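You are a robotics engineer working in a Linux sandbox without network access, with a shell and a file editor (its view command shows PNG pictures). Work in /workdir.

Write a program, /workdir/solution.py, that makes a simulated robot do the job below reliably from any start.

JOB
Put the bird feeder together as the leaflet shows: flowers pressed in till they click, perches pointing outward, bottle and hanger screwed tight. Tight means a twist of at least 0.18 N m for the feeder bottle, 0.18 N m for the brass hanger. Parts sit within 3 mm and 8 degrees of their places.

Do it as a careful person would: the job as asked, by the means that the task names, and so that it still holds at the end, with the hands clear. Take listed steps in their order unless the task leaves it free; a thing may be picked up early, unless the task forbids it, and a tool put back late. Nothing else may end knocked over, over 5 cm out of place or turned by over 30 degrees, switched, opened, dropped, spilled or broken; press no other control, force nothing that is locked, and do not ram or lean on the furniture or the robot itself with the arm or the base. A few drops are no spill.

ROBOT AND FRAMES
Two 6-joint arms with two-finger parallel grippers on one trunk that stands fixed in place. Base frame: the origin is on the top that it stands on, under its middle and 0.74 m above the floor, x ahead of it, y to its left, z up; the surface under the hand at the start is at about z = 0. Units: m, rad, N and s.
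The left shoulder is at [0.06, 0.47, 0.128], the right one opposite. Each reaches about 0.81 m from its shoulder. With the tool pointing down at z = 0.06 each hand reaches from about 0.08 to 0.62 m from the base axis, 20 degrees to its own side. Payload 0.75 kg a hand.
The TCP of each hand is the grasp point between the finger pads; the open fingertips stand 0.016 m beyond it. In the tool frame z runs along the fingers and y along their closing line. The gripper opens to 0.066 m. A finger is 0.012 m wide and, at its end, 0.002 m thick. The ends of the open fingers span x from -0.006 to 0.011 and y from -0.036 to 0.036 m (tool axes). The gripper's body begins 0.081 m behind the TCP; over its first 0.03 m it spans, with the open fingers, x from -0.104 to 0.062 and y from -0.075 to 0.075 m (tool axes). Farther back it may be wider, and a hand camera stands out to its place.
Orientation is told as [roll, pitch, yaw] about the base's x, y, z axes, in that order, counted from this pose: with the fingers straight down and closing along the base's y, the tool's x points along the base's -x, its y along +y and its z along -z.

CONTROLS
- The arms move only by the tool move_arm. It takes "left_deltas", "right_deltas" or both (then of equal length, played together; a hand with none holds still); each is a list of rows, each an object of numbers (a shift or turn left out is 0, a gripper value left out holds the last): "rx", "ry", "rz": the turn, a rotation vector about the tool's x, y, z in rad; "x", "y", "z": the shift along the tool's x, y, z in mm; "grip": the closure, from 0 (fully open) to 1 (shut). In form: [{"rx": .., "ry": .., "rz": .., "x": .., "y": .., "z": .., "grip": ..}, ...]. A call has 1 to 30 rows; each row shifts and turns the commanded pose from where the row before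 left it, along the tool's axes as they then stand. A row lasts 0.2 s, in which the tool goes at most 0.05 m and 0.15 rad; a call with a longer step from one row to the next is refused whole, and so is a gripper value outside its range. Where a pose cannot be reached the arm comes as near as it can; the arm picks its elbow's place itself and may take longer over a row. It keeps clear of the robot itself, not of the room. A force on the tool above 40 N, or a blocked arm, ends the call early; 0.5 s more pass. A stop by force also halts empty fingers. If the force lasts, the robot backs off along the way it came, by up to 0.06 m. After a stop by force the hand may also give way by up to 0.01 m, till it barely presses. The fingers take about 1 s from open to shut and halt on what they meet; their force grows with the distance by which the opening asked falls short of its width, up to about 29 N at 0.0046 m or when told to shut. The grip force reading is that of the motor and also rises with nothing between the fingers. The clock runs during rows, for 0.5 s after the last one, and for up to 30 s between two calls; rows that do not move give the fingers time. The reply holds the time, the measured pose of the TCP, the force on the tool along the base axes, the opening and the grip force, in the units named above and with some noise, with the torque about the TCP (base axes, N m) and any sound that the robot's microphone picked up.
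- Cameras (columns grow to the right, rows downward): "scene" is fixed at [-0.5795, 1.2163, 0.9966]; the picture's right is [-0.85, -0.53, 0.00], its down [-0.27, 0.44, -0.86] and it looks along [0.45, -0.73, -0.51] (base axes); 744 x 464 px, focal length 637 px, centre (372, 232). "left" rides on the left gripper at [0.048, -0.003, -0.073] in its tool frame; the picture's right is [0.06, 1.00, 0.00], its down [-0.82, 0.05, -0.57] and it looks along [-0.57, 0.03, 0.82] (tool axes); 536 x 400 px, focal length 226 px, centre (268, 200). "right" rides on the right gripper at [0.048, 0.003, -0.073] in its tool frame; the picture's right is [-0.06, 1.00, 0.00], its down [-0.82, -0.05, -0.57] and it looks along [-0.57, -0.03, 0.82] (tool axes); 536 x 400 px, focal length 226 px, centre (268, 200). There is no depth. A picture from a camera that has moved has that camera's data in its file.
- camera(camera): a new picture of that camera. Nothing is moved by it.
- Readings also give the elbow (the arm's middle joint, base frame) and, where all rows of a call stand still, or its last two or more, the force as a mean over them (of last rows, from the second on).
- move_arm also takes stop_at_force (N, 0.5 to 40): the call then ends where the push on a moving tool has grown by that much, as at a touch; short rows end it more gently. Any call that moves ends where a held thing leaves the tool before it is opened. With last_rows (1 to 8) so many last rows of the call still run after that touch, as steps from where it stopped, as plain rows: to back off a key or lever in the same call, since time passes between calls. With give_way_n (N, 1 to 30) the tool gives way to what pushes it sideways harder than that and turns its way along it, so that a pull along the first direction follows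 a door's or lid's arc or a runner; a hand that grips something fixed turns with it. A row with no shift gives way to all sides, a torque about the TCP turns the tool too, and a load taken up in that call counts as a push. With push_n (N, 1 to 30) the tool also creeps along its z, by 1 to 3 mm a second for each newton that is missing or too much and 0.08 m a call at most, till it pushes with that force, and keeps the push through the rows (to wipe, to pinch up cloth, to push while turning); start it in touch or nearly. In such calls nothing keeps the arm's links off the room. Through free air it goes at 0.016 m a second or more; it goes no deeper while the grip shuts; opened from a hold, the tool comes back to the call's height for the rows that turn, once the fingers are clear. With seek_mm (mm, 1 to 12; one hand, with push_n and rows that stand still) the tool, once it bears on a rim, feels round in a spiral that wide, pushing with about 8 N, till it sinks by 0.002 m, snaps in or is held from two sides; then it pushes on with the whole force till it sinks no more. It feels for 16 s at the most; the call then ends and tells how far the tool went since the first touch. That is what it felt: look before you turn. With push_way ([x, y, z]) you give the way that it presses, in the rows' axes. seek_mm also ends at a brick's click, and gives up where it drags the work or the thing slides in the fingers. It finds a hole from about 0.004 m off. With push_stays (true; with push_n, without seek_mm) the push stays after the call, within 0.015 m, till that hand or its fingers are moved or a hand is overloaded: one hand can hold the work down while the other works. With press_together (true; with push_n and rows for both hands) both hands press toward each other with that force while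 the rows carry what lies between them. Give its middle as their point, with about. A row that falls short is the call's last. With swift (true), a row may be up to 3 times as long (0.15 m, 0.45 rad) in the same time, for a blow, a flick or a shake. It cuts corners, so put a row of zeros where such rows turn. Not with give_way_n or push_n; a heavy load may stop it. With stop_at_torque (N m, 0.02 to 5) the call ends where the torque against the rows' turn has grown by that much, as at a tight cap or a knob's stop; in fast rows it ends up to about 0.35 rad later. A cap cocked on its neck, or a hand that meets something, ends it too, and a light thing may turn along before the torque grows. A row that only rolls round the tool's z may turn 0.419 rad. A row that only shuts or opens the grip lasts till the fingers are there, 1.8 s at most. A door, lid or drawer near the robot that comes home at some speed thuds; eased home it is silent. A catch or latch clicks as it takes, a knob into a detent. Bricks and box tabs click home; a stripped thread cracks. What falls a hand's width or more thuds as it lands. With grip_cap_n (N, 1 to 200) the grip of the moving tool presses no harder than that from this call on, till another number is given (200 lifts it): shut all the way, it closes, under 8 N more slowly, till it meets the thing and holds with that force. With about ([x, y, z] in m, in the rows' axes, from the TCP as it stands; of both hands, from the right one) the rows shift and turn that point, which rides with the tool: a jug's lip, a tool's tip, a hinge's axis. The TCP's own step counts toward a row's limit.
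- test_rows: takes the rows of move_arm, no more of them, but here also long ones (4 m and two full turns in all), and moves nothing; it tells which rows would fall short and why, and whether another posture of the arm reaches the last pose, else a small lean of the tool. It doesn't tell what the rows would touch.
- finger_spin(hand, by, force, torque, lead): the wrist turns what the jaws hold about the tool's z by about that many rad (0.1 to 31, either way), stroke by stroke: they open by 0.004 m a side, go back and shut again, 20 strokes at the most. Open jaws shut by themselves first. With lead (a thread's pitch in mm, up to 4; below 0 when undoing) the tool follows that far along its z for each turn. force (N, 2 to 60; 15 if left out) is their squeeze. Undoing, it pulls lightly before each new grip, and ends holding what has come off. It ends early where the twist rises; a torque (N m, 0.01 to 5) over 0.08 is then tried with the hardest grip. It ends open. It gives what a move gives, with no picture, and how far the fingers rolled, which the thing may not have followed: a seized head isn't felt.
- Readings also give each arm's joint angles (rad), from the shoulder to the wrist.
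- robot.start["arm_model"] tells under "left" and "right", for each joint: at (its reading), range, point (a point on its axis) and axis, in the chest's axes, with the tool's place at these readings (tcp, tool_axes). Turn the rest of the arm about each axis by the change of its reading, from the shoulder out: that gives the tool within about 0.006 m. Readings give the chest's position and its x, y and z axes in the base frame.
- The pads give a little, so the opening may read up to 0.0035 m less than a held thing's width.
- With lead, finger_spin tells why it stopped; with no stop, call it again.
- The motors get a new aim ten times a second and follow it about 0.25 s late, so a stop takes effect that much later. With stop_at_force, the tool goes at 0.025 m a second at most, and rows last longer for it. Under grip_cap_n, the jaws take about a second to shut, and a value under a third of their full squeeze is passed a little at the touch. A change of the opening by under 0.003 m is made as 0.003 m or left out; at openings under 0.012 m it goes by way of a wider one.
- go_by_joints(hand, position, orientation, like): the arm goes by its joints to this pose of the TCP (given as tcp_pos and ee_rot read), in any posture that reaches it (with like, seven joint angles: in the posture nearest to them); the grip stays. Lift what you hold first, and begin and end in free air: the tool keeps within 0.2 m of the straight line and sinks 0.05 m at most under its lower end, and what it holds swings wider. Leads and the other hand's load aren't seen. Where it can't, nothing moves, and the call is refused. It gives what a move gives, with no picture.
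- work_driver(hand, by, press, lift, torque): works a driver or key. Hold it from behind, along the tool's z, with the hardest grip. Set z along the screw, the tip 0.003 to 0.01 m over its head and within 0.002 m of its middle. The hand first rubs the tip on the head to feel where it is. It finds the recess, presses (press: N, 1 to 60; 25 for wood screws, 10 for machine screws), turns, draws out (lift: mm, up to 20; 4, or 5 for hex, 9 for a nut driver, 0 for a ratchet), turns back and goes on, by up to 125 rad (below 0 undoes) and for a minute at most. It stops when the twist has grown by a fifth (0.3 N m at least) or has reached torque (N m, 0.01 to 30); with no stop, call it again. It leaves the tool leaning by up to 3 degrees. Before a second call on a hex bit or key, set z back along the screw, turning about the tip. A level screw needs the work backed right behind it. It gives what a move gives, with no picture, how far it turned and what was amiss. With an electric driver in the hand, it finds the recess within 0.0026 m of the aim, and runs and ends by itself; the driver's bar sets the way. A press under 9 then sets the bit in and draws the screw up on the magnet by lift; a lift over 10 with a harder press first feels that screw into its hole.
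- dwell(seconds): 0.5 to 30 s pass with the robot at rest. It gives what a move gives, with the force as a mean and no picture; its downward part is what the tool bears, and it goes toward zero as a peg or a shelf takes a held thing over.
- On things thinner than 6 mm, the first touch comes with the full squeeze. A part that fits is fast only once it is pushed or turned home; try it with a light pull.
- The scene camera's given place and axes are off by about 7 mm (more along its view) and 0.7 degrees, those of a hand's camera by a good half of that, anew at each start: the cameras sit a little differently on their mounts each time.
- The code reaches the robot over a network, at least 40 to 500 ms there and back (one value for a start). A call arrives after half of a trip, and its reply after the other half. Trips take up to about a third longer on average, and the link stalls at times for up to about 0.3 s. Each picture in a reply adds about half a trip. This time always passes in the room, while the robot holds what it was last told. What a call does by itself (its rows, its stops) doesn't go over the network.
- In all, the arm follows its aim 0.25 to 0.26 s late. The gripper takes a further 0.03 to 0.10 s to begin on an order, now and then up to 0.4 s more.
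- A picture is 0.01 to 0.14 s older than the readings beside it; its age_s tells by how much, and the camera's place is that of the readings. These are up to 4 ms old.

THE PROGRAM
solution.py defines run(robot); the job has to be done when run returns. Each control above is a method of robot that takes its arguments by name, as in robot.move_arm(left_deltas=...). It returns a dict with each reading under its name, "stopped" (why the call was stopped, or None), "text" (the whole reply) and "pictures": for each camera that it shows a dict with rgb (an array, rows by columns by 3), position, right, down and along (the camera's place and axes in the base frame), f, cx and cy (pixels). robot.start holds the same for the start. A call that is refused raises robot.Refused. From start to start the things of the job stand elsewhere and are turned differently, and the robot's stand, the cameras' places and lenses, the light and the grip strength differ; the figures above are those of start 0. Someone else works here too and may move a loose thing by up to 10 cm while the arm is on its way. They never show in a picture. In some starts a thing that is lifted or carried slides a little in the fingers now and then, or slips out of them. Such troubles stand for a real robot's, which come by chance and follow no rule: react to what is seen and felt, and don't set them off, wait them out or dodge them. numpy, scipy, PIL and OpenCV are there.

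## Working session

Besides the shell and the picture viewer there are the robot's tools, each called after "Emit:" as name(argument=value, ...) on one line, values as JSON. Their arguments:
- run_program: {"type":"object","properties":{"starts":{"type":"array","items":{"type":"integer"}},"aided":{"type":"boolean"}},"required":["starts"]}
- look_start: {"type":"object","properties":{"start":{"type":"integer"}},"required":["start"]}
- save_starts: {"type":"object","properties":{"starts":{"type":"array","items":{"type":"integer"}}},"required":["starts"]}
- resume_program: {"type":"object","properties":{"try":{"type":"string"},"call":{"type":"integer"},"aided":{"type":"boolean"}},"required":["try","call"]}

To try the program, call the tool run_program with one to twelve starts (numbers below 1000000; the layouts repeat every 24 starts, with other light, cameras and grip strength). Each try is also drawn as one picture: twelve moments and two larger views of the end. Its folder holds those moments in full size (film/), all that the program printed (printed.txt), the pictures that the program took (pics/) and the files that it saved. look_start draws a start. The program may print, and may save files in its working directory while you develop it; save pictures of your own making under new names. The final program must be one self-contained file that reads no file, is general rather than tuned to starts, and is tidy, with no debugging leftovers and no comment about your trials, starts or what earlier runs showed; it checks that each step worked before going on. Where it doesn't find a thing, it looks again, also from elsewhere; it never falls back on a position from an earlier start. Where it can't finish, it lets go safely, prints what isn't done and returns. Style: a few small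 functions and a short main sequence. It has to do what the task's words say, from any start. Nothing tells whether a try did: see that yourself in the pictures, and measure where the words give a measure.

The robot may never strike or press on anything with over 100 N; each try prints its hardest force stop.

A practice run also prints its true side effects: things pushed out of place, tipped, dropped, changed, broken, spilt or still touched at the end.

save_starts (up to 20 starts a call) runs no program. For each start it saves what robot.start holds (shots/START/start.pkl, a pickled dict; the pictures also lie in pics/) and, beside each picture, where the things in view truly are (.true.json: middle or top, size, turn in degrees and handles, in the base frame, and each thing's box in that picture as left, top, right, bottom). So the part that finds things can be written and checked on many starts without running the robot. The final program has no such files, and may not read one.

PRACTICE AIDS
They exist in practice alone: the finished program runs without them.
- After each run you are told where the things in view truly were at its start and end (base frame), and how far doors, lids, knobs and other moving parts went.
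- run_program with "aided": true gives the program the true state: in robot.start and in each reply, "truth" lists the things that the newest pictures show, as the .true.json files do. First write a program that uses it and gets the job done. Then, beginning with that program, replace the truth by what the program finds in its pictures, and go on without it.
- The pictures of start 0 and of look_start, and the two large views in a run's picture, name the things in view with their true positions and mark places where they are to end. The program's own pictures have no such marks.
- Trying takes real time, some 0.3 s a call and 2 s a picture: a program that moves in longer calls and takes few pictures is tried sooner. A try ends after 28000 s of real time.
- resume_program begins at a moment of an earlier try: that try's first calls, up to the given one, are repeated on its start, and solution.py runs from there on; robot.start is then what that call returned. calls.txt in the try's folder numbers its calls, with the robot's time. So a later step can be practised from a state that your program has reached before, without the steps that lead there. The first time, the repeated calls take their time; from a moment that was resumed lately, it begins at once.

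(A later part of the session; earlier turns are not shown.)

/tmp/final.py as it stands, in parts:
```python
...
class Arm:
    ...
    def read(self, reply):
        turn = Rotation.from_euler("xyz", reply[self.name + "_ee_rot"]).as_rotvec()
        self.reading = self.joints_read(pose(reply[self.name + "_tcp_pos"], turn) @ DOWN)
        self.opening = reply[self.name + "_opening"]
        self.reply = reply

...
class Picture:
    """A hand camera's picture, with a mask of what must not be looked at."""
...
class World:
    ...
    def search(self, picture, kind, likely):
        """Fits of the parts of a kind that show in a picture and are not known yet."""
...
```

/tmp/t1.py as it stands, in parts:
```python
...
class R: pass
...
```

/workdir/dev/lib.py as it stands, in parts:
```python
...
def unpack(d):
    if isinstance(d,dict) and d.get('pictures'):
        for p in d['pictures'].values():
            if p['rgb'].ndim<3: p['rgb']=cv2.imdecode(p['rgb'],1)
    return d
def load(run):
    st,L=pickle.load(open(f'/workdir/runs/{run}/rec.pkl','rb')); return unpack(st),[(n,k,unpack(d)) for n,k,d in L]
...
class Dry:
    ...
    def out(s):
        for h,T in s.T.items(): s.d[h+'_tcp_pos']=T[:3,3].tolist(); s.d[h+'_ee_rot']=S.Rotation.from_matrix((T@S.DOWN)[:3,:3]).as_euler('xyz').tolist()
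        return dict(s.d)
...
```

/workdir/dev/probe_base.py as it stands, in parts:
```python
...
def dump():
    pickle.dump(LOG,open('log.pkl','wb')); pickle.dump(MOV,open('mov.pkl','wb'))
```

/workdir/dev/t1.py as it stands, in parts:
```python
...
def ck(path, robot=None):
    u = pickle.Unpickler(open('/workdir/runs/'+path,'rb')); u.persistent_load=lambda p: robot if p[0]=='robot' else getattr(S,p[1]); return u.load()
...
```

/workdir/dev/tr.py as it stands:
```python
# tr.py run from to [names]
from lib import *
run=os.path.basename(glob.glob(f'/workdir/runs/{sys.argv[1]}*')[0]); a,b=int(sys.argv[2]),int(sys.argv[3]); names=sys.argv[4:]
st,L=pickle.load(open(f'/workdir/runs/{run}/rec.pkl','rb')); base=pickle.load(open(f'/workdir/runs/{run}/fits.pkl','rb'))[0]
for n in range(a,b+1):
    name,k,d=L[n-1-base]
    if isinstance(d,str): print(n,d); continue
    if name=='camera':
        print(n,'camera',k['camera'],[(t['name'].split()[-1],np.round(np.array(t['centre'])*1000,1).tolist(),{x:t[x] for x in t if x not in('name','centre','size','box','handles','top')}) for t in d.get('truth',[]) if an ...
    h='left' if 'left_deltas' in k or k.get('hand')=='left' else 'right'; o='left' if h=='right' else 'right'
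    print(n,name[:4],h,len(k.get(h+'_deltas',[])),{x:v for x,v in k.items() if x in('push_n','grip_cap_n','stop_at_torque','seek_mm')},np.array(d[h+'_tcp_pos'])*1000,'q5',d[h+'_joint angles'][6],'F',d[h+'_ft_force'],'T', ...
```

```bash
cd /workdir/dev; cat show.py; python show.py 032_start136 627 647 c=2 s=1; cp ../v.png ../v1.png; python show.py 032_start133 742 754 774 780 801 819 c=3 s=1; cp ../v.png ../v2.png; python tr.py 032_start136 643 653; python tr.py 032_start141 666 776 | cut -c1-150
```

```text
# show.py run calls... [r=radius] [c=x,y] [s=scale] [n=cols] [f=0]
from lib import *; from sol import *
a=[int(x) for x in sys.argv[2:] if '=' not in x]; o=dict(x.split('=') for x in sys.argv[2:] if '=' in x)
r=int(o.get('r',0)); c=eval(o.get('c','(268,185)')); s=float(o.get('s',1 if not r else 250/r)); ims=[]
run=os.path.basename(glob.glob(f'/workdir/runs/{sys.argv[1]}*')[0])
st,L=pickle.load(open(f'/workdir/runs/{run}/rec.pkl','rb')); fp=f'/workdir/runs/{run}/fits.pkl'; base,F=pickle.load(open(fp,'rb')) if os.path.exists(fp) else (0,[])
cams=[i+1+base for i,x in enumerate(L) if x[0]=='camera']; a=[max(k for k in cams if k<=n) for n in a]
for n in a:
    _,k,d=L[n-1-base]; D=unpack(d)['pictures'][k['camera']]; im=D['rgb']
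    p=Picture.__new__(Picture); p.f=D['f']; p.middle=np.array([D['cx'],D['cy']])-.5; p.view=p.eye=np.eye(4); p.size=im.shape[:2]
    im=crop(im,c,r,s,.75) if r else cv2.resize(im,None,fx=s,fy=s); off=np.array(c)-r if r else 0; done=[]
    for _,name,T,q,su in sorted([f for f in F if f[0]==n and o.get('f')!='0'],key=lambda f:-f[3]*f[4]):
        kind=getattr(S,name.upper()); ce=apply(T,kind.centre)
        if any(k2 is kind and norm(ce-c2)<kind.radius for k2,c2 in done): continue
        done.append((kind,ce))
        for col,P,N in p.expected_edges(kind,T.astype(float)):
            for u in (p.project(P,T)[0]-off)*s:
                if abs(u).max()<1e4: cv2.circle(im,(int(round(u[0])),int(round(u[1]))),1 if s>1.5 else 0,(0,255,255),-1)
    ims.append(im)
grid(ims,min(int(o.get('n',3)),len(ims)),'/workdir/v.png',a)
643 move right 2 {} [251.  -29.7 206.9] q5 -2.803 F [11.0, 22.4, 10.0] T [-0.41, 0.12, -0.02] op 0.024 | [300.5 462.  302.8] [-0.3, 0.3, 0.1] 0.01
644 move right 3 {} [250.9 -29.3 206.8] q5 -2.803 F [-6.7, -14.6, 2.2] T [0.36, -0.3, -0.05] op 0.024 | [300.5 462.1 302.8] [-0.2, -0.2, -0.1] -0.05
645 move right 30 {} [248.2 -30.  205.2] q5 1.393 F [-6.5, -11.0, 5.8] T [-0.3, -0.01, 0.04] op 0.0237 | [300.5 462.  302.8] [-1.2, 1.1, 0.0] -0.01
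646 move right 11 {} [249.8 -28.6 204.9] q5 2.796 F [-7.1, -12.6, 3.1] T [-0.02, -0.11, 0.01] op 0.0237 | [300.5 462.  302.8] [0.5, 0.3, -0.9] -0.03
647 camera right []
648 move right 30 {} [251.4 -30.9 204.8] q5 -1.255 F [-5.9, -13.1, 3.2] T [0.32, -0.21, -0.11] op 0.0234 | [300.5 462.  302.8] [0.1, -1.5, 0.8] 0.02
649 move right 12 {} [251.2 -28.9 204.9] q5 -2.8 F [1.4, 3.3, 11.7] T [-0.34, -0.01, -0.1] op 0.0234 | [300.5 462.  302.7] [-0.1, -0.5, 0.6] 0.03
650 move right 8 {} [251.4 -29.3 211.3] q5 -2.8 F [1.5, 3.9, -2.9] T [-0.26, 0.04, -0.06] op 0.0234 | [300.5 462.  302.7] [-1.1, 0.0, 0.0] -0.01
651 move right 30 {} [ 357.3 -269.4  257. ] q5 -0.194 F [15.4, 9.2, 3.3] T [-0.45, 0.26, 0.14] op 0.0234 | [300.5 462.  302.7] [-0.3, -0.2, -1.2] 0.0
652 move right 30 {} [ 310.2 -404.6  186. ] q5 1.878 F [-1.0, 2.5, -4.0] T [0.06, -0.47, -0.17] op 0.0198 | [300.5 462.  302.7] [-1.0, 0.4, 0.1] -0.01
653 move right 2 {'grip_cap_n': 200} [ 310.6 -404.5  188.2] q5 1.88 F [1.5, 2.8, 3.8] T [-0.09, -0.09, -0.07] op 0.0269 | [300.5 462.  302.7] [0.8, 0.3, -0.4] -0.03
666 move right 2 {'grip_cap_n': 200} [237.8 -24.  204.1] q5 -2.801 F [-6.0, -14.0, -5.5] T [0.41, -0.08, 0.03] op 0.0243 | [299.3 474.1 299.7] [-0.2, 
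667 move right 3 {} [237.2 -23.8 203.4] q5 -2.801 F [-4.8, -10.9, 5.5] T [0.11, -0.21, -0.01] op 0.0243 | [299.3 474.1 299.7] [-0.1, 0.0, -0.4] -0.01
668 move right 3 {} [236.9 -23.4 203.2] q5 -1.756 F [-0.8, -0.3, 9.5] T [-0.32, 0.04, 0.06] op 0.0243 | [299.3 474.1 299.7] [0.2, 0.9, 0.1] 0.01
669 move right 3 {} [237.2 -23.3 203. ] q5 -0.696 F [-5.7, -12.0, 4.6] T [0.13, -0.06, 0.05] op 0.0243 | [299.3 474.1 299.7] [-0.7, 0.3, -1.2] -0.01
670 move right 3 {} [237.9 -23.  202.8] q5 0.372 F [-1.8, -2.5, 7.6] T [-0.16, -0.02, 0.07] op 0.0243 | [299.3 474.1 299.7] [-0.8, 0.4, -0.2] -0.02
671 move right 3 {} [238.1 -23.3 201.8] q5 1.41 F [2.9, 5.9, 13.4] T [-0.1, 0.07, 0.27] op 0.0251 | [299.3 474.1 299.7] [0.0, -0.9, 0.4] -0.02
672 move right 1 {} [238.  -23.3 201.7] q5 1.428 F [-5.0, -10.9, 3.7] T [0.4, -0.32, 0.21] op 0.0251 | [299.3 474.1 299.7] [-1.0, 0.3, 0.0] 0.0
673 move right 1 {} [238.1 -23.6 201.2] q5 1.457 F [-4.0, -7.3, 4.8] T [0.43, -0.3, 0.16] op 0.0247 | [299.3 474.1 299.7] [0.3, 0.3, 0.7] 0.03
674 move right 1 {} [238.1 -23.6 200.9] q5 1.508 F [-2.8, -7.2, 4.4] T [0.46, -0.12, 0.24] op 0.0251 | [299.3 474.1 299.7] [-0.3, 0.2, 0.0] 0.02
675 move right 1 {} [238.  -23.6 200.7] q5 1.539 F [3.7, 8.6, 16.2] T [-0.33, 0.03, 0.23] op 0.0251 | [299.3 474.1 299.7] [-0.6, 0.4, 0.4] 0.0
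676 move right 1 {} [238.1 -23.3 199.8] q5 1.6 F [5.5, 14.3, 18.6] T [-0.34, 0.19, 0.11] op 0.0251 | [299.3 474.1 299.7] [1.1, 0.8, 0.3] 0.01
677 move right 2 {} [238.1 -23.4 199.8] q5 1.607 F [-4.8, -14.2, -6.0] T [0.46, -0.15, 0.01] op 0.0247 | [299.3 474.1 299.7] [-0.7, -0.7, 0.0] -0.02
678 move right 2 {'grip_cap_n': 200} [238.  -24.1 200.6] q5 1.609 F [-5.4, -13.9, -9.7] T [0.18, -0.09, 0.0] op 0.0376 | [299.3 474.1 299.7] [0.7, 0.3
679 camera right []
680 move right 4 {} [238.3 -24.  200.8] q5 1.609 F [6.9, 16.5, 6.7] T [-0.36, 0.08, 0.0] op 0.0376 | [299.3 474.1 299.7] [0.4, 0.2, -0.4] -0.02
681 move right 4 {} [237.5 -25.5 201.4] q5 1.609 F [-0.3, 2.3, -0.2] T [-0.24, 0.05, -0.02] op 0.0376 | [299.3 474.1 299.7] [0.9, 0.0, -0.5] 0.02
682 move right 11 {} [238.1 -25.  202.1] q5 -2.791 F [3.0, 8.6, 3.7] T [-0.37, 0.2, 0.0] op 0.0376 | [299.3 474.1 299.7] [0.1, 0.2, -0.3] 0.0
683 move right 2 {'grip_cap_n': 200} [237.7 -25.3 202.3] q5 -2.801 F [-7.2, -13.9, -5.0] T [0.42, -0.11, -0.05] op 0.0236 | [299.3 474.1 299.7] [-0.3,
684 move right 3 {} [236.6 -25.5 201.2] q5 -2.801 F [3.0, 8.7, 22.3] T [-0.43, 0.03, -0.01] op 0.0236 | [299.3 474.1 299.7] [0.1, -0.3, -0.9] 0.01
685 move right 3 {} [240.3 -26.6 198.8] q5 -1.761 F [-1.9, -8.9, 6.1] T [0.33, -0.13, 0.16] op 0.0228 | [299.3 474.1 299.7] [0.0, -0.2, 1.0] 0.02
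686 move right 3 {} [238.7 -24.8 192. ] q5 -0.684 F [6.4, 14.7, 8.3] T [-0.38, 0.18, -0.05] op 0.0 | [299.3 474.1 299.7] [-1.4, -0.8, 0.3] -0.02
687 move right 3 {} [238.1 -25.8 192. ] q5 0.365 F [-4.2, -13.1, -7.4] T [0.42, -0.1, -0.03] op 0.0 | [299.3 474.1 299.7] [-0.9, 0.5, -0.1] 0.0
688 move right 3 {} [238.  -26.  192.2] q5 1.421 F [0.6, 3.0, 4.2] T [-0.25, 0.06, 0.06] op 0.0 | [299.3 474.1 299.7] [0.1, 0.5, 0.1] 0.02
689 move right 3 {} [239.  -25.6 192.2] q5 2.482 F [5.3, 8.2, 5.1] T [-0.38, 0.05, -0.01] op 0.0 | [299.3 474.1 299.7] [0.4, -0.8, 0.2] -0.01
690 move right 2 {'grip_cap_n': 200} [243.3 -26.7 192.8] q5 2.496 F [5.4, 7.3, 4.8] T [-0.33, 0.07, -0.01] op 0.0376 | [299.3 474.1 299.7] [-0.9, 0.3,
691 camera right []
692 move right 4 {} [206.1  -6.3 204.7] q5 2.491 F [-2.8, -7.6, -5.2] T [0.21, -0.17, -0.03] op 0.0384 | [299.3 474.1 299.7] [0.8, 0.3, 0.7] 0.01
693 move right 4 {} [205.1  -4.8 204.1] q5 2.498 F [-7.1, -19.9, -11.4] T [0.4, -0.05, 0.04] op 0.0384 | [299.3 474.1 299.7] [0.4, -0.6, 0.3] -0.03
694 move right 4 {} [205.5  -4.8 200. ] q5 2.498 F [-2.9, -6.2, -6.4] T [0.17, -0.09, 0.02] op 0.038 | [299.3 474.1 299.7] [0.7, 0.4, 0.2] -0.03
695 move right 4 {} [207.2  -4.9 204.6] q5 2.498 F [0.2, 1.1, -3.3] T [-0.2, 0.0, -0.03] op 0.0384 | [299.3 474.1 299.7] [1.0, 0.5, 0.8] 0.01
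696 move right 4 {} [206.6  -4.1 205.2] q5 2.498 F [0.6, 5.5, 0.9] T [-0.41, 0.05, -0.05] op 0.0384 | [299.3 474.1 299.7] [0.6, 0.2, -0.5] 0.03
697 move right 4 {} [206.3  -4.4 205.5] q5 2.498 F [-1.2, -2.3, -4.7] T [-0.12, -0.04, -0.04] op 0.0384 | [299.3 474.1 299.7] [-0.4, -1.2, -0.3] -0.01
698 move right 4 {} [206.1  -4.4 206.5] q5 2.498 F [-5.7, -15.4, -12.0] T [0.38, -0.22, -0.02] op 0.0384 | [299.3 474.1 299.7] [-0.3, -0.3, 0.9] 0.0
699 move right 7 {} [205.3  -6.  253.9] q5 2.491 F [3.9, 11.1, 6.2] T [-0.39, 0.14, 0.01] op 0.038 | [299.3 474.1 299.7] [0.0, 0.7, 0.2] 0.0
700 go_b right 0 {} [205.7  -6.3 263.1] q5 2.491 F [-9.3, -28.4, -17.4] T [0.28, -0.16, 0.0] op 0.038 | [299.3 474.1 299.7] [0.9, -0.7, -1.3] 0.02
701 move right 24 {} [ 303.8 -465.5  301. ] q5 0.079 F [5.1, 0.9, 3.7] T [0.1, -0.05, 0.0] op 0.038 | [299.3 474.1 299.7] [-0.3, -0.8, -0.2] -0.01
702 go_b left 0 {} [298.4 474.  310.3] q5 -0.017 F [-10.5, 0.2, -11.1] T [-0.04, -0.43, 0.01] op 0.0654 | [ 303.7 -465.5  301. ] [5.5, 0.7, 2.5] -0.02
703 move left 30 {} [325.6 156.2 300.4] q5 -1.81 F [-9.1, 13.6, -9.8] T [0.23, 0.28, 0.07] op 0.0654 | [ 303.6 -465.9  301.5] [1.4, 0.2, -0.9] 0.0
704 move left 16 {} [200.3   7.8 277.1] q5 -2.625 F [-0.7, 3.9, -4.3] T [-0.11, -0.02, -0.07] op 0.0654 | [ 303.3 -466.1  301.7] [1.1, 0.7, -0.8] -0.0
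705 camera left []
706 move left 30 {} [356.  351.2 303.9] q5 -0.831 F [13.0, -7.8, 7.6] T [-0.09, -0.4, -0.03] op 0.0654 | [ 303.2 -466.3  301.9] [1.8, 0.3, 0.0] -0.01
707 move left 16 {} [300.9 473.5 297.7] q5 -0.019 F [1.0, -0.5, -3.1] T [0.07, -0.26, 0.01] op 0.0654 | [ 303.1 -466.4  302. ] [1.5, 0.4, -0.7] 0.02
708 move right 21 {} [196.4 -10.3 238.7] q5 0.077 F [3.9, 12.6, 5.6] T [-0.18, 0.14, 0.04] op 0.038 | [300.9 473.5 298.2] [1.2, -0.2, -2.2] -0.04
709 camera right []
710 move right 4 {} [195.8 -11.7 238.9] q5 0.077 F [0.4, 3.6, 1.9] T [-0.19, 0.14, 0.0] op 0.038 | [300.8 473.4 298.5] [0.7, -0.5, -1.0] 0.0
711 move right 8 {} [196.  -10.4 199.2] q5 0.075 F [3.4, 10.4, 2.8] T [-0.1, 0.09, -0.05] op 0.038 | [300.8 473.5 298.6] [0.6, -0.5, -0.9] 0.0
712 move right 4 {} [195.9 -10.5 199.5] q5 0.075 F [2.7, 8.1, 1.7] T [-0.03, 0.06, 0.01] op 0.038 | [300.8 473.5 298.7] [1.3, -1.2, -0.4] -0.03
713 move right 4 {} [196.1 -10.3 201.8] q5 0.075 F [1.5, 3.5, -0.2] T [0.28, 0.0, -0.01] op 0.038 | [300.8 473.5 298.7] [1.2, -0.4, -0.2] 0.0
714 move right 4 {} [195.8 -11.3 201.7] q5 0.075 F [2.4, 7.8, 2.6] T [0.06, -0.12, 0.0] op 0.038 | [300.7 473.5 298.8] [-0.1, 0.0, -0.2] 0.0
715 move right 8 {} [195.9 -11.6 201.7] q5 -2.791 F [0.0, 3.1, 0.2] T [-0.21, 0.05, -0.05] op 0.038 | [300.7 473.5 298.9] [0.6, 0.1, -1.1] -0.02
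716 move right 2 {'grip_cap_n': 200} [196.3 -11.7 201.7] q5 -2.796 F [-0.6, -1.8, -0.1] T [0.14, 0.05, -0.03] op 0.0236 | [300.7 473.5 298.9] [1.2, 0.
717 move right 3 {} [196.  -11.6 201. ] q5 -2.796 F [2.3, 7.4, 20.0] T [0.12, -0.16, -0.04] op 0.0236 | [300.6 473.5 298.9] [0.2, -0.6, -0.6] -0.01
718 move right 3 {} [200.  -13.2 197.9] q5 -1.761 F [-1.1, -6.4, 8.8] T [0.28, -0.23, 0.13] op 0.0228 | [300.6 473.5 299. ] [1.3, 0.7, -0.3] -0.04
719 move right 3 {} [195.4 -11.2 196.7] q5 -0.696 F [-0.5, 2.0, 8.5] T [-0.08, -0.14, 0.13] op 0.0144 | [300.6 473.5 299. ] [0.8, 0.4, -0.5] -0.03
720 move right 3 {} [191.1 -10.3 198.4] q5 0.36 F [-2.4, 0.8, 10.9] T [-0.11, -0.09, 0.08] op 0.0 | [300.6 473.5 299. ] [1.5, -1.1, 0.0] 0.03
721 move right 3 {} [197.5 -11.5 197.9] q5 1.422 F [-0.5, -4.2, 6.8] T [0.5, -0.02, 0.01] op 0.0 | [300.5 473.7 298.8] [0.8, 0.5, -0.7] -0.03
722 move right 3 {} [198.  -13.  197.9] q5 2.484 F [-1.4, -9.0, 6.5] T [0.25, -0.07, 0.08] op 0.0 | [300.4 473.7 298.8] [1.5, 0.7, 0.5] -0.05
723 move right 2 {} [198.3 -13.  197.9] q5 2.494 F [1.7, 0.9, -0.1] T [0.08, 0.2, 0.02] op 0.0 | [300.4 473.7 298.8] [1.4, -0.4, 0.0] -0.05
724 move right 2 {'grip_cap_n': 200} [198.3 -13.1 198.1] q5 2.494 F [0.7, 2.3, 0.1] T [0.0, 0.03, 0.04] op 0.038 | [300.4 473.7 298.8] [1.2, -0.7, 1.0
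725 camera right []
726 move right 4 {} [208.5 -52.6 195. ] q5 2.501 F [1.4, 4.3, 0.4] T [0.43, -0.1, -0.03] op 0.0384 | [300.4 473.7 298.9] [1.0, 0.2, 0.5] -0.01
727 move right 4 {} [212.3 -52.2 199.6] q5 2.492 F [1.3, 4.8, 1.9] T [-0.38, 0.08, 0.01] op 0.038 | [300.4 473.7 298.9] [1.0, -0.2, -0.6] -0.03
728 move right 4 {} [213.6 -54.3 203. ] q5 2.496 F [-2.8, -7.7, -5.9] T [0.02, -0.1, -0.04] op 0.0384 | [300.3 473.7 298.9] [1.5, -0.7, -0.3] -0.04
729 move right 4 {} [215.3 -52.9 203. ] q5 2.496 F [0.7, 0.9, -1.8] T [0.27, -0.02, 0.01] op 0.0384 | [300.3 473.7 298.9] [1.2, -0.2, 0.7] -0.02
730 move right 4 {} [215.4 -52.2 203. ] q5 2.494 F [6.7, 13.5, 7.2] T [-0.36, 0.18, -0.04] op 0.0384 | [300.3 473.7 298.9] [-0.7, 0.1, 0.3] 0.01
731 move right 4 {} [213.9 -53.1 203. ] q5 2.494 F [0.7, 0.5, -2.8] T [0.35, -0.31, -0.05] op 0.0384 | [300.3 473.7 299. ] [0.5, -0.2, -0.7] -0.01
732 move right 13 {} [213.2 -52.7 203.1] q5 -2.784 F [3.3, 8.1, 2.5] T [0.08, -0.16, -0.05] op 0.038 | [300.3 473.7 299. ] [0.0, -0.3, 0.8] -0.06
733 move right 2 {'grip_cap_n': 200} [211.8 -52.4 203.2] q5 -2.794 F [4.8, 11.8, 6.9] T [-0.35, -0.02, -0.02] op 0.0236 | [300.3 473.7 299. ] [0.2, 0.
734 move right 3 {} [210.9 -52.1 201.8] q5 -2.796 F [3.6, 12.7, 20.7] T [-0.4, -0.14, 0.05] op 0.0232 | [300.2 473.7 299. ] [1.0, -0.5, 0.6] -0.03
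735 move right 3 {} [204.  -49.9 198.9] q5 -1.78 F [-2.8, -4.1, -2.5] T [0.35, -0.19, -0.02] op 0.0 | [300.2 473.7 299. ] [1.0, 0.2, 0.4] 0.0
736 move right 3 {} [203.1 -50.4 199.1] q5 -0.695 F [-3.4, -8.7, -6.2] T [0.41, -0.1, -0.02] op 0.0 | [300.2 473.7 299. ] [0.0, 0.5, -1.0] -0.01
737 move right 3 {} [203.3 -50.2 199.2] q5 0.374 F [1.2, 2.8, 1.2] T [-0.08, 0.11, 0.04] op 0.0 | [300.2 473.7 299.1] [1.1, -0.2, -0.5] -0.05
738 move right 3 {} [202.8 -50.  199.2] q5 1.429 F [-3.0, -2.7, -1.1] T [0.01, -0.07, 0.04] op 0.0 | [300.2 473.7 299.1] [-0.2, 0.2, 1.1] -0.03
739 move right 3 {} [203.9 -49.7 199.3] q5 2.489 F [-0.7, -1.1, -0.4] T [0.2, 0.02, 0.04] op 0.0 | [300.2 473.7 299.1] [0.3, 0.7, -0.7] -0.02
740 move right 2 {'grip_cap_n': 200} [202.5 -49.3 199.3] q5 2.492 F [-3.0, -4.1, -2.2] T [0.39, -0.14, 0.01] op 0.0376 | [300.2 473.7 299.1] [0.4, 0.2
741 camera right []
742 move right 7 {} [202.7 -51.1 245. ] q5 2.492 F [3.6, 8.2, 3.2] T [-0.42, 0.09, -0.01] op 0.038 | [300.2 473.7 299.1] [0.4, 0.3, 0.6] 0.0
743 move right 2 {'grip_cap_n': 200} [202.8 -50.9 245.2] q5 2.492 F [2.8, 6.9, 2.4] T [-0.37, 0.06, -0.02] op 0.0661 | [300.2 473.7 299.1] [0.9, -0.3,
744 go_b right 0 {} [202.8 -51.8 256.7] q5 2.492 F [-7.1, -20.7, -13.7] T [0.39, -0.05, -0.01] op 0.0661 | [300.2 473.7 299.1] [0.6, 0.2, -0.4] 0.01
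745 move right 21 {} [249.5 -89.7 277.7] q5 0.374 F [-5.9, -7.9, -6.9] T [0.06, -0.1, -0.07] op 0.0661 | [300.2 473.7 299.1] [0.4, -0.2, -0.6] -0.02
746 camera right []
747 move right 2 {'grip_cap_n': 200} [250.4 -89.1 277.7] q5 0.374 F [8.3, 12.3, 8.8] T [-0.29, 0.28, 0.13] op 0.038 | [300.2 473.7 299.1] [0.0, -0.4, 
748 move right 9 {} [227.7 -32.6 239.1] q5 0.37 F [6.0, 14.9, 6.2] T [-0.18, -0.05, -0.03] op 0.038 | [300.2 473.7 299.1] [0.2, 0.0, 0.0] -0.01
749 camera right []
750 move right 4 {} [226.1 -33.4 238.8] q5 0.374 F [-1.0, -3.2, -3.4] T [0.43, -0.06, 0.02] op 0.038 | [300.2 473.8 299.1] [0.1, 0.0, 0.3] 0.03
751 move right 8 {} [226.3 -33.1 200.8] q5 0.37 F [2.0, 3.9, -0.4] T [-0.22, -0.01, -0.02] op 0.038 | [300.2 473.8 299.1] [-1.0, -0.3, -0.6] -0.03
752 move right 4 {} [226.  -32.9 201.2] q5 0.37 F [3.8, 7.5, 2.0] T [-0.41, 0.09, -0.01] op 0.038 | [300.2 473.8 299.1] [0.7, 0.1, -0.4] -0.01
753 move right 4 {} [226.3 -32.2 201.6] q5 0.37 F [5.7, 15.2, 7.6] T [-0.42, 0.06, 0.0] op 0.038 | [300.3 473.8 299.1] [0.8, 0.4, -0.1] -0.01
754 move right 4 {} [226.4 -32.6 201.6] q5 0.37 F [3.9, 8.8, 2.7] T [0.01, -0.04, 0.01] op 0.038 | [300.3 473.8 299.1] [-0.1, 0.4, 0.7] 0.0
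755 move right 8 {} [226.3 -33.  201.7] q5 -2.793 F [4.6, 9.6, 3.2] T [-0.15, 0.08, -0.01] op 0.038 | [300.3 473.8 299.1] [0.1, -0.3, -0.1] 0.0
756 move right 2 {'grip_cap_n': 200} [225.9 -33.  201.5] q5 -2.803 F [-1.4, -2.1, -0.5] T [0.42, -0.1, 0.06] op 0.0239 | [300.3 473.8 299.1] [0.7, -1.
757 move right 3 {} [225.1 -33.4 201. ] q5 -2.801 F [-3.6, -8.5, 7.0] T [0.26, -0.36, -0.06] op 0.0236 | [300.3 473.8 299.1] [-0.8, -0.6, -0.5] 0.0
758 move right 3 {} [227.  -34.3 197.9] q5 -1.751 F [-3.0, -11.8, 4.9] T [0.43, -0.21, 0.04] op 0.0232 | [300.3 473.8 299.1] [0.4, 0.3, 0.5] -0.01
759 move right 3 {} [227.2 -33.6 197.4] q5 -0.693 F [1.5, 2.3, 15.8] T [-0.09, -0.39, 0.0] op 0.0148 | [300.3 473.8 299.1] [0.0, -0.3, 0.2] -0.03
760 move right 3 {} [220.3 -30.3 198.4] q5 0.358 F [-3.4, 0.3, 11.0] T [0.34, -0.35, 0.13] op 0.0 | [300.3 473.8 299.1] [-0.6, -0.2, 0.4] 0.02
761 move right 3 {} [222.5 -30.7 199.3] q5 1.419 F [-2.9, -2.7, 7.9] T [0.17, -0.07, 0.14] op 0.0 | [300.3 473.8 299.1] [-0.2, 0.1, -0.3] -0.02
762 move right 3 {} [226.4 -32.  199.4] q5 2.477 F [2.7, 6.7, 13.7] T [-0.1, -0.17, 0.14] op 0.0004 | [300.3 473.8 299.1] [-1.1, -0.3, -0.2] 0.0
763 move right 2 {} [228.1 -32.4 199.7] q5 2.492 F [3.2, 3.5, -1.2] T [-0.19, 0.06, 0.14] op 0.0004 | [300.3 473.8 299.1] [0.7, -0.1, -0.9] 0.0
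764 move right 2 {'grip_cap_n': 200} [227.4 -32.1 199.5] q5 2.499 F [0.6, 1.3, 0.1] T [0.01, 0.08, 0.01] op 0.0384 | [300.3 473.8 299. ] [-0.5, 0.8, 1
765 camera right []
766 move right 5 {} [286.9 -51.9 203.8] q5 2.498 F [-4.3, -1.9, -0.8] T [-0.01, -0.23, -0.02] op 0.038 | [300.3 473.8 299. ] [-0.3, 0.6, 1.1] 0.01
767 move right 4 {} [289.6 -49.  203.4] q5 2.496 F [-7.1, -8.2, -4.7] T [-0.09, -0.1, 0.03] op 0.038 | [300.3 473.8 299. ] [-0.1, 0.0, 0.5] -0.01
768 move right 4 {} [290.1 -48.4 202.7] q5 2.496 F [-7.7, -11.0, -5.5] T [0.32, -0.24, 0.02] op 0.038 | [300.3 473.8 299. ] [-0.3, -0.4, 0.4] 0.01
769 move right 4 {} [290.9 -48.  203. ] q5 2.499 F [-9.9, -12.0, -7.8] T [0.31, -0.29, -0.02] op 0.038 | [300.3 473.8 299. ] [0.4, 0.6, 0.2] -0.03
770 move right 13 {} [294.3 -50.4 203.7] q5 -2.794 F [-2.7, -5.5, -2.0] T [-0.1, 0.0, 0.02] op 0.0384 | [300.3 473.8 299. ] [-0.8, -0.4, -0.1] 0.01
771 move right 2 {'grip_cap_n': 200} [295.3 -50.2 203. ] q5 -2.806 F [3.9, 5.6, 3.6] T [-0.36, 0.22, -0.04] op 0.0239 | [300.3 473.8 299. ] [-0.2, 0.8
772 move right 3 {} [298.5 -52.6 201.3] q5 -2.806 F [7.3, 11.7, 24.6] T [0.11, 0.06, -0.02] op 0.0239 | [300.3 473.8 299. ] [0.1, -1.1, -0.6] -0.01
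773 move right 3 {} [295.4 -49.1 194.8] q5 -1.768 F [-1.6, -1.2, 5.4] T [-0.28, -0.16, 0.22] op 0.0144 | [300.3 473.8 299. ] [-0.1, 0.3, 0.1] 0.01
774 move right 1 {} [295.9 -49.2 194.8] q5 -1.749 F [1.5, 5.4, 11.5] T [-0.41, -0.29, 0.29] op 0.0141 | [300.3 473.8 299. ] [0.4, -0.4, -1.4] -0.01
775 move right 1 {} [296.8 -49.5 194.9] q5 -1.73 F [-3.9, -6.3, 4.2] T [-0.11, -0.29, 0.3] op 0.0141 | [300.3 473.8 299. ] [-0.3, 0.1, 0.6] 0.02
776 move right 2 {} [297.5 -51.  195.1] q5 -1.716 F [-7.5, -11.2, -0.7] T [-0.13, 0.17, 0.11] op 0.0137 | [300.3 473.8 299. ] [0.6, 1.3, 0.5] -0.01
```

View /workdir/v2.png

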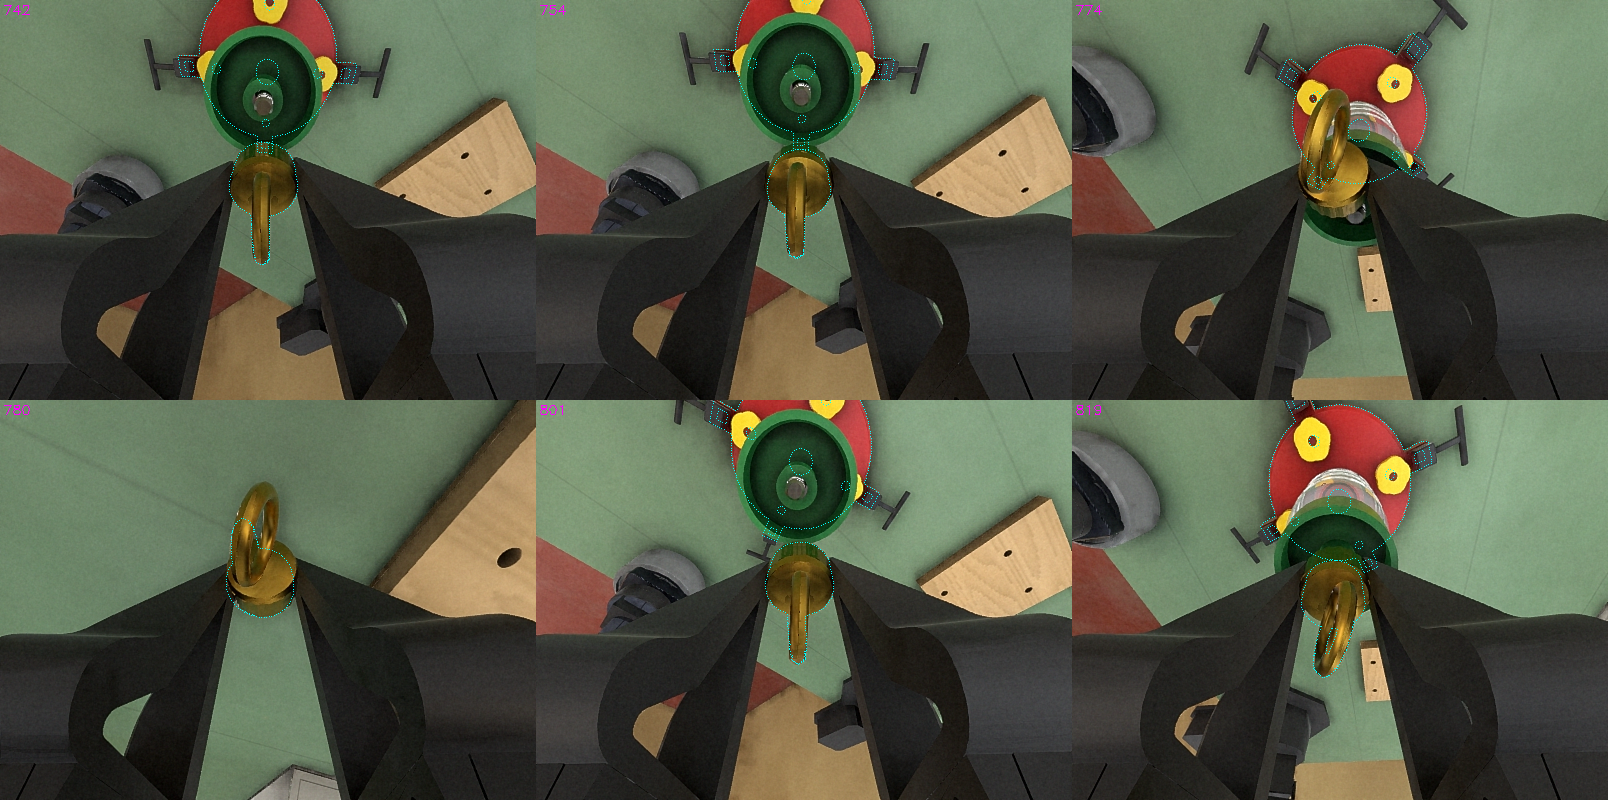

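```bash
cd /workdir/dev; python show.py 032_start136 627 647 c="(268,200)" r=110 n=2 s=3; cp ../v.png ../v1.png;  python show.py 032_start141 662 679 691 709 725 765 c="(268,200)" r=130 n=3 s=1.7 f=0; cp ../v.png ../v3.png
```

```text
(no output)
```

View /workdir/v1.png

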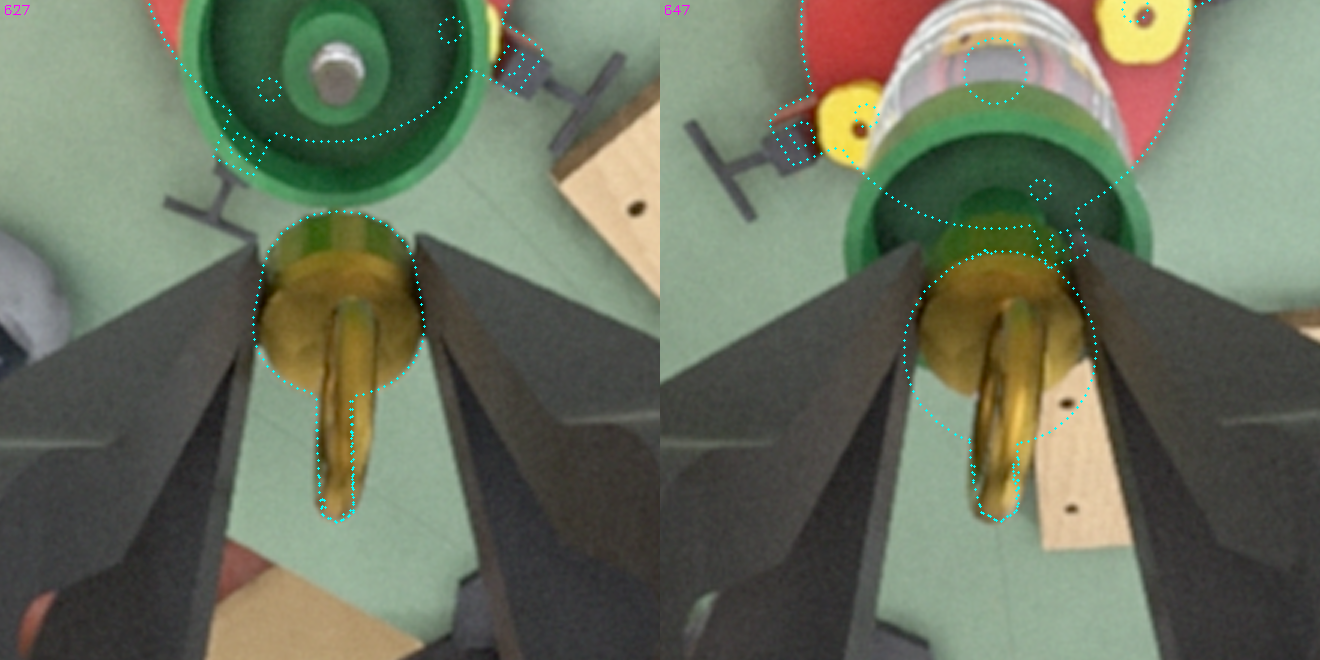

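View /workdir/v3.png

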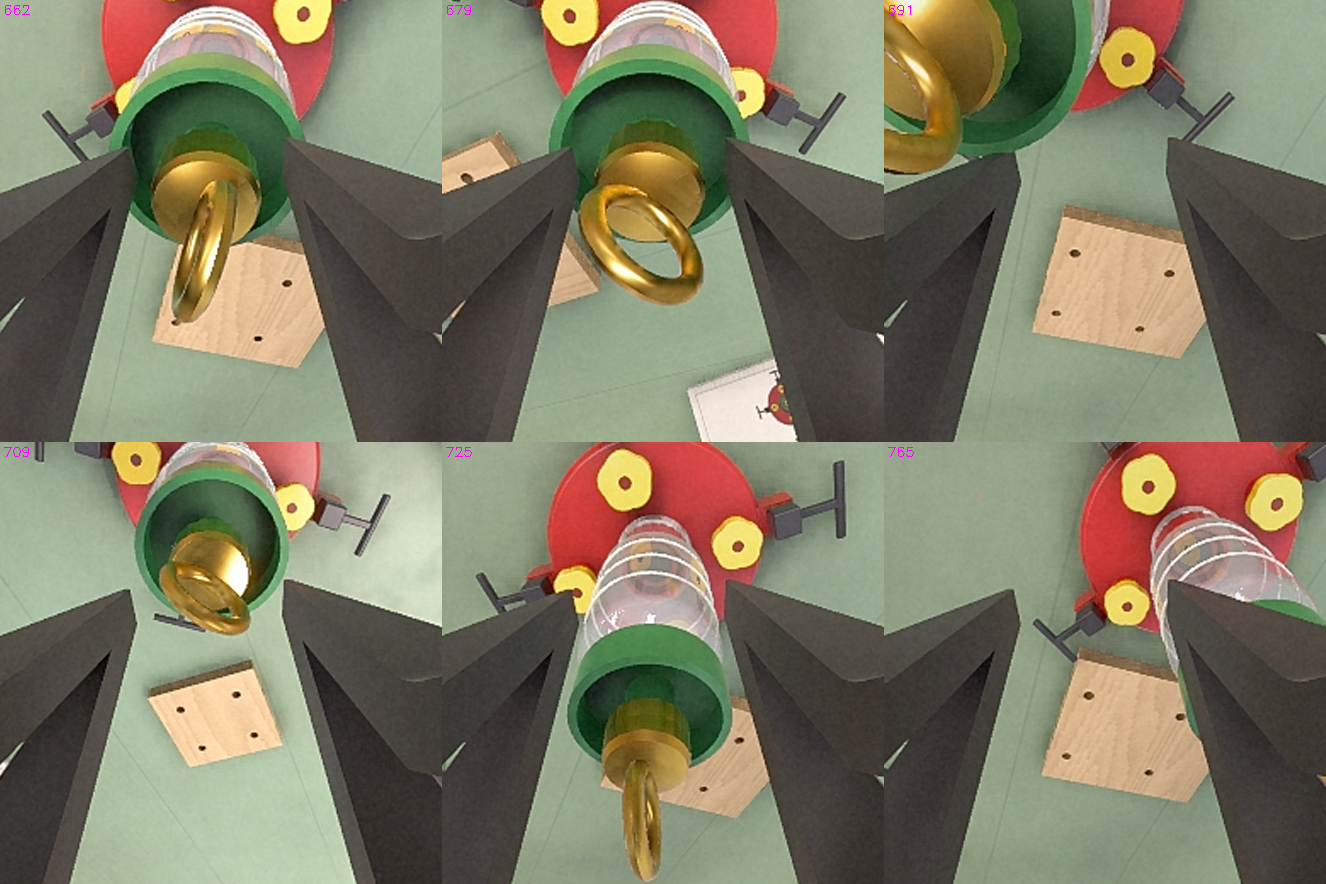

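```bash
cd /workdir/dev; cat > t44.py <<'E'
from t1 import *
import re
# dataset of in-hand hanger pictures in the fitting phase
D=[]
for r in sorted(glob.glob('/workdir/runs/02[79]_*')+glob.glob('/workdir/runs/03[12]_*')):
    run=os.path.basename(r)
    if not os.path.exists(r+'/ck_hanger0.pkl'): continue
    L=open(r+'/out.txt').read().split('\n'); st,R=pickle.load(open(r+'/rec.pkl','rb'))
    c,(w,)=ck(run+'/ck_hanger0.pkl'); fitting=False
    for i,l in enumerate(L):
        if ' plan hanger' in l: fitting='None' not in l
        if ' held hanger' in l and fitting:
            n=int(l.split()[0][1:]); name,k,d=R[n-1]; arm=[a for a in w.arms if a.name==k['camera']][0]
            prev=[x[2] for x in R[:n] if x[0]!='camera' and not isinstance(x[2],str)][-1]
            D.append((run,n,arm.name,prev,unpack(d)['pictures'][arm.name],l))
pickle.dump(D,open('/tmp/hang.pkl','wb')); print(len(D))
# opening against the nut's turn since it was first gripped
P=[]
for r in sorted(glob.glob('/workdir/runs/02[79]_*')+glob.glob('/workdir/runs/03[12]_*')):
    L=open(r+'/out.txt').read().split('CHECKPOINT hanger0')
    if len(L)<2: continue
    L=L[1].split('\n'); ft=[l for l in L if 'first turn' in l]
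    if not ft: continue
    o0=float(re.search(r'open (\S+)',ft[-1]).group(1)); os_=[float(re.search(r'open (\S+)',l).group(1)) for l in L if 'regripped' in l]
    if o0>.0247: P.append(os_[:4]+[np.nan]*(4-len(os_)))
P=np.array(P)*1000
turn=np.degrees(5.595+np.arange(4)*5.29)
print('turn mod 45',(turn+22.5)%45-22.5,'mod 60',(turn+30)%60-30,'mod 30',(turn+15)%30-15); print(np.nanmedian(P,0),np.nanstd(P,0)); print(P.T.round(1))
E
python t44.py; cat > t45.py <<'E'
from t1 import *
D=pickle.load(open('/tmp/hang.pkl','rb')); W={}
def pic(e):
    run,n,name,prev,data,l=e
    if run not in W: W[run]=ck(run+'/ck_hanger0.pkl')[1][0]
    arm=[a for a in W[run].arms if a.name==name][0]; arm.read(prev); return Picture(arm,data)
if __name__=='__main__':
    ims=[]
    for e in D:
        if (e[0][-3:],e[1]) in (('136',647),('136',627),('133',754),('133',819),('131',590),('129',666)):
            p=pic(e); c=lambda im: cv2.resize(im[135:285,218:318],None,fx=2.6,fy=2.6)
            r,g,b=cv2.split(cv2.GaussianBlur(np.float32(p.rgb),(0,0),.7)*p.arm.balance+6)
            G=lambda m: np.uint8(np.clip(np.dstack([m]*3),0,1)*255)
            ims.append(np.vstack([c(p.rgb),c(G(p.colour('brass'))),c(G(-np.log(b/g)/2))]))
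            print(e[0],e[1]); print(np.log(r/g)[150:200:3,260].round(2)); print(np.log(b/g)[150:200:3,260].round(2))
    cv2.imwrite('/workdir/v.png',np.hstack(ims)[...,::-1])
E
python t45.py
```

```text
110
turn mod 45 [  5.57   -6.335 -18.241  14.854] mod 60 [20.57  23.665 26.759 29.854] mod 30 [-9.43  -6.335 -3.241 -0.146]
[24.6 24.8 24.1 24.4] [0.279 0.391 0.487 0.31 ]
[[24.9 24.7 25.  24.6 25.  24.7 25.  24.6 24.5 24.4 24.4 24.6 24.8 24.5 24.5 24.8 24.4 24.4 24.  24.8 24.8 24.4 24.8 24.7 24.6 24.5 23.7 24.4 24.8 24.2 25.  25.  24.5 24.5 24.4 24.6 24.7 25.  24.8]
 [24.4 25.1 24.4 24.8 24.  24.8 24.2 24.8 24.8 24.4 24.4 24.9 24.4 24.8 25.1 25.1 24.9 24.1 25.  24.5 25.  25.2 24.8 24.7 24.9 24.8 25.  24.6 23.8 24.9 24.4 24.2 24.8 25.  25.  24.6 25.1 24.7 23.4]
 [23.5 23.9 24.2 23.7 24.3 24.5 24.3 23.5 23.8 25.2 24.8 24.1 24.1 24.1 23.6 24.4 24.4 24.8 24.5 24.5 23.6 24.6 24.2 24.7 24.1 23.5 24.8 23.2 23.4 24.5 23.4 23.7 24.8 23.9 24.4 24.6 23.6 23.9 23.8]
 [24.1 23.9 24.6 23.9 24.6 24.5 24.3 24.4 24.5 24.4 23.7 24.1 24.1 24.5 24.5 23.8 24.1 24.8 24.  23.8 24.6 24.4 23.6 24.8 24.4 24.5 24.1 24.4 24.8 24.2 24.6 24.4 24.1 24.5 24.1 24.6 24.3 24.7 24.5]]
031_start129 666
[-1.3  -0.78 -0.61 -0.62 -0.6  -0.33  0.2   0.23  0.2   0.2   0.21  0.18  0.17  0.16  0.15  0.19  0.23]
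[-0.85 -1.2  -1.59 -1.35 -1.55 -2.11 -1.1  -1.13 -1.17 -0.98 -1.08 -0.94 -1.   -0.76 -0.94 -0.9  -1.02]
031_start131 590
[-0.08  0.13  0.16  0.27  0.3   0.3   0.18 -0.05  0.12  0.23  0.28  0.27  0.26  0.28  0.29  0.28  0.27]
[-1.28 -1.41 -1.58 -1.55 -1.26 -1.24 -1.14 -1.23 -1.45 -1.42 -1.47 -1.41 -1.45 -1.42 -1.34 -1.29 -1.28]
032_start133 754
[-0.42  0.02  0.18  0.18  0.08 -0.27 -0.09  0.06  0.13  0.16  0.19  0.21  0.22  0.22  0.22  0.2   0.2 ]
[-1.1  -1.52 -1.38 -0.95 -1.1  -1.24 -1.32 -1.43 -1.36 -1.44 -1.31 -1.17 -1.13 -1.06 -0.98 -1.   -1.05]
032_start133 819
[-0.6  -0.63 -0.59 -0.43  0.08  0.16  0.23  0.3   0.3   0.33  0.31  0.32  0.32  0.3   0.12  0.38  0.38]
[-1.59 -1.6  -1.69 -1.84 -1.26 -1.58 -1.37 -1.17 -1.25 -1.28 -1.35 -1.39 -1.24 -0.73 -0.29 -1.04 -1.48]
032_start136 627
[-1.34 -1.01 -0.7  -0.36 -0.28 -0.4  -0.37 -0.34 -0.21  0.14  0.17  0.23  0.23  0.2   0.22  0.21  0.2 ]
[-0.86 -0.72 -0.57 -0.38 -0.42 -1.3  -1.34 -1.42 -1.65 -1.3  -1.3  -1.22 -1.04 -1.06 -1.09 -1.06 -1.  ]
032_start136 647
[-0.69 -0.71 -0.88 -1.09 -0.92 -0.64 -0.61 -0.56 -0.45  0.08  0.16  0.27  0.28  0.29  0.27  0.22  0.21]
[-0.52 -0.56 -0.69 -0.85 -0.96 -1.26 -1.5  -1.49 -1.62 -1.29 -1.31 -1.3  -1.22 -1.25 -1.24 -1.13 -1.11]
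```

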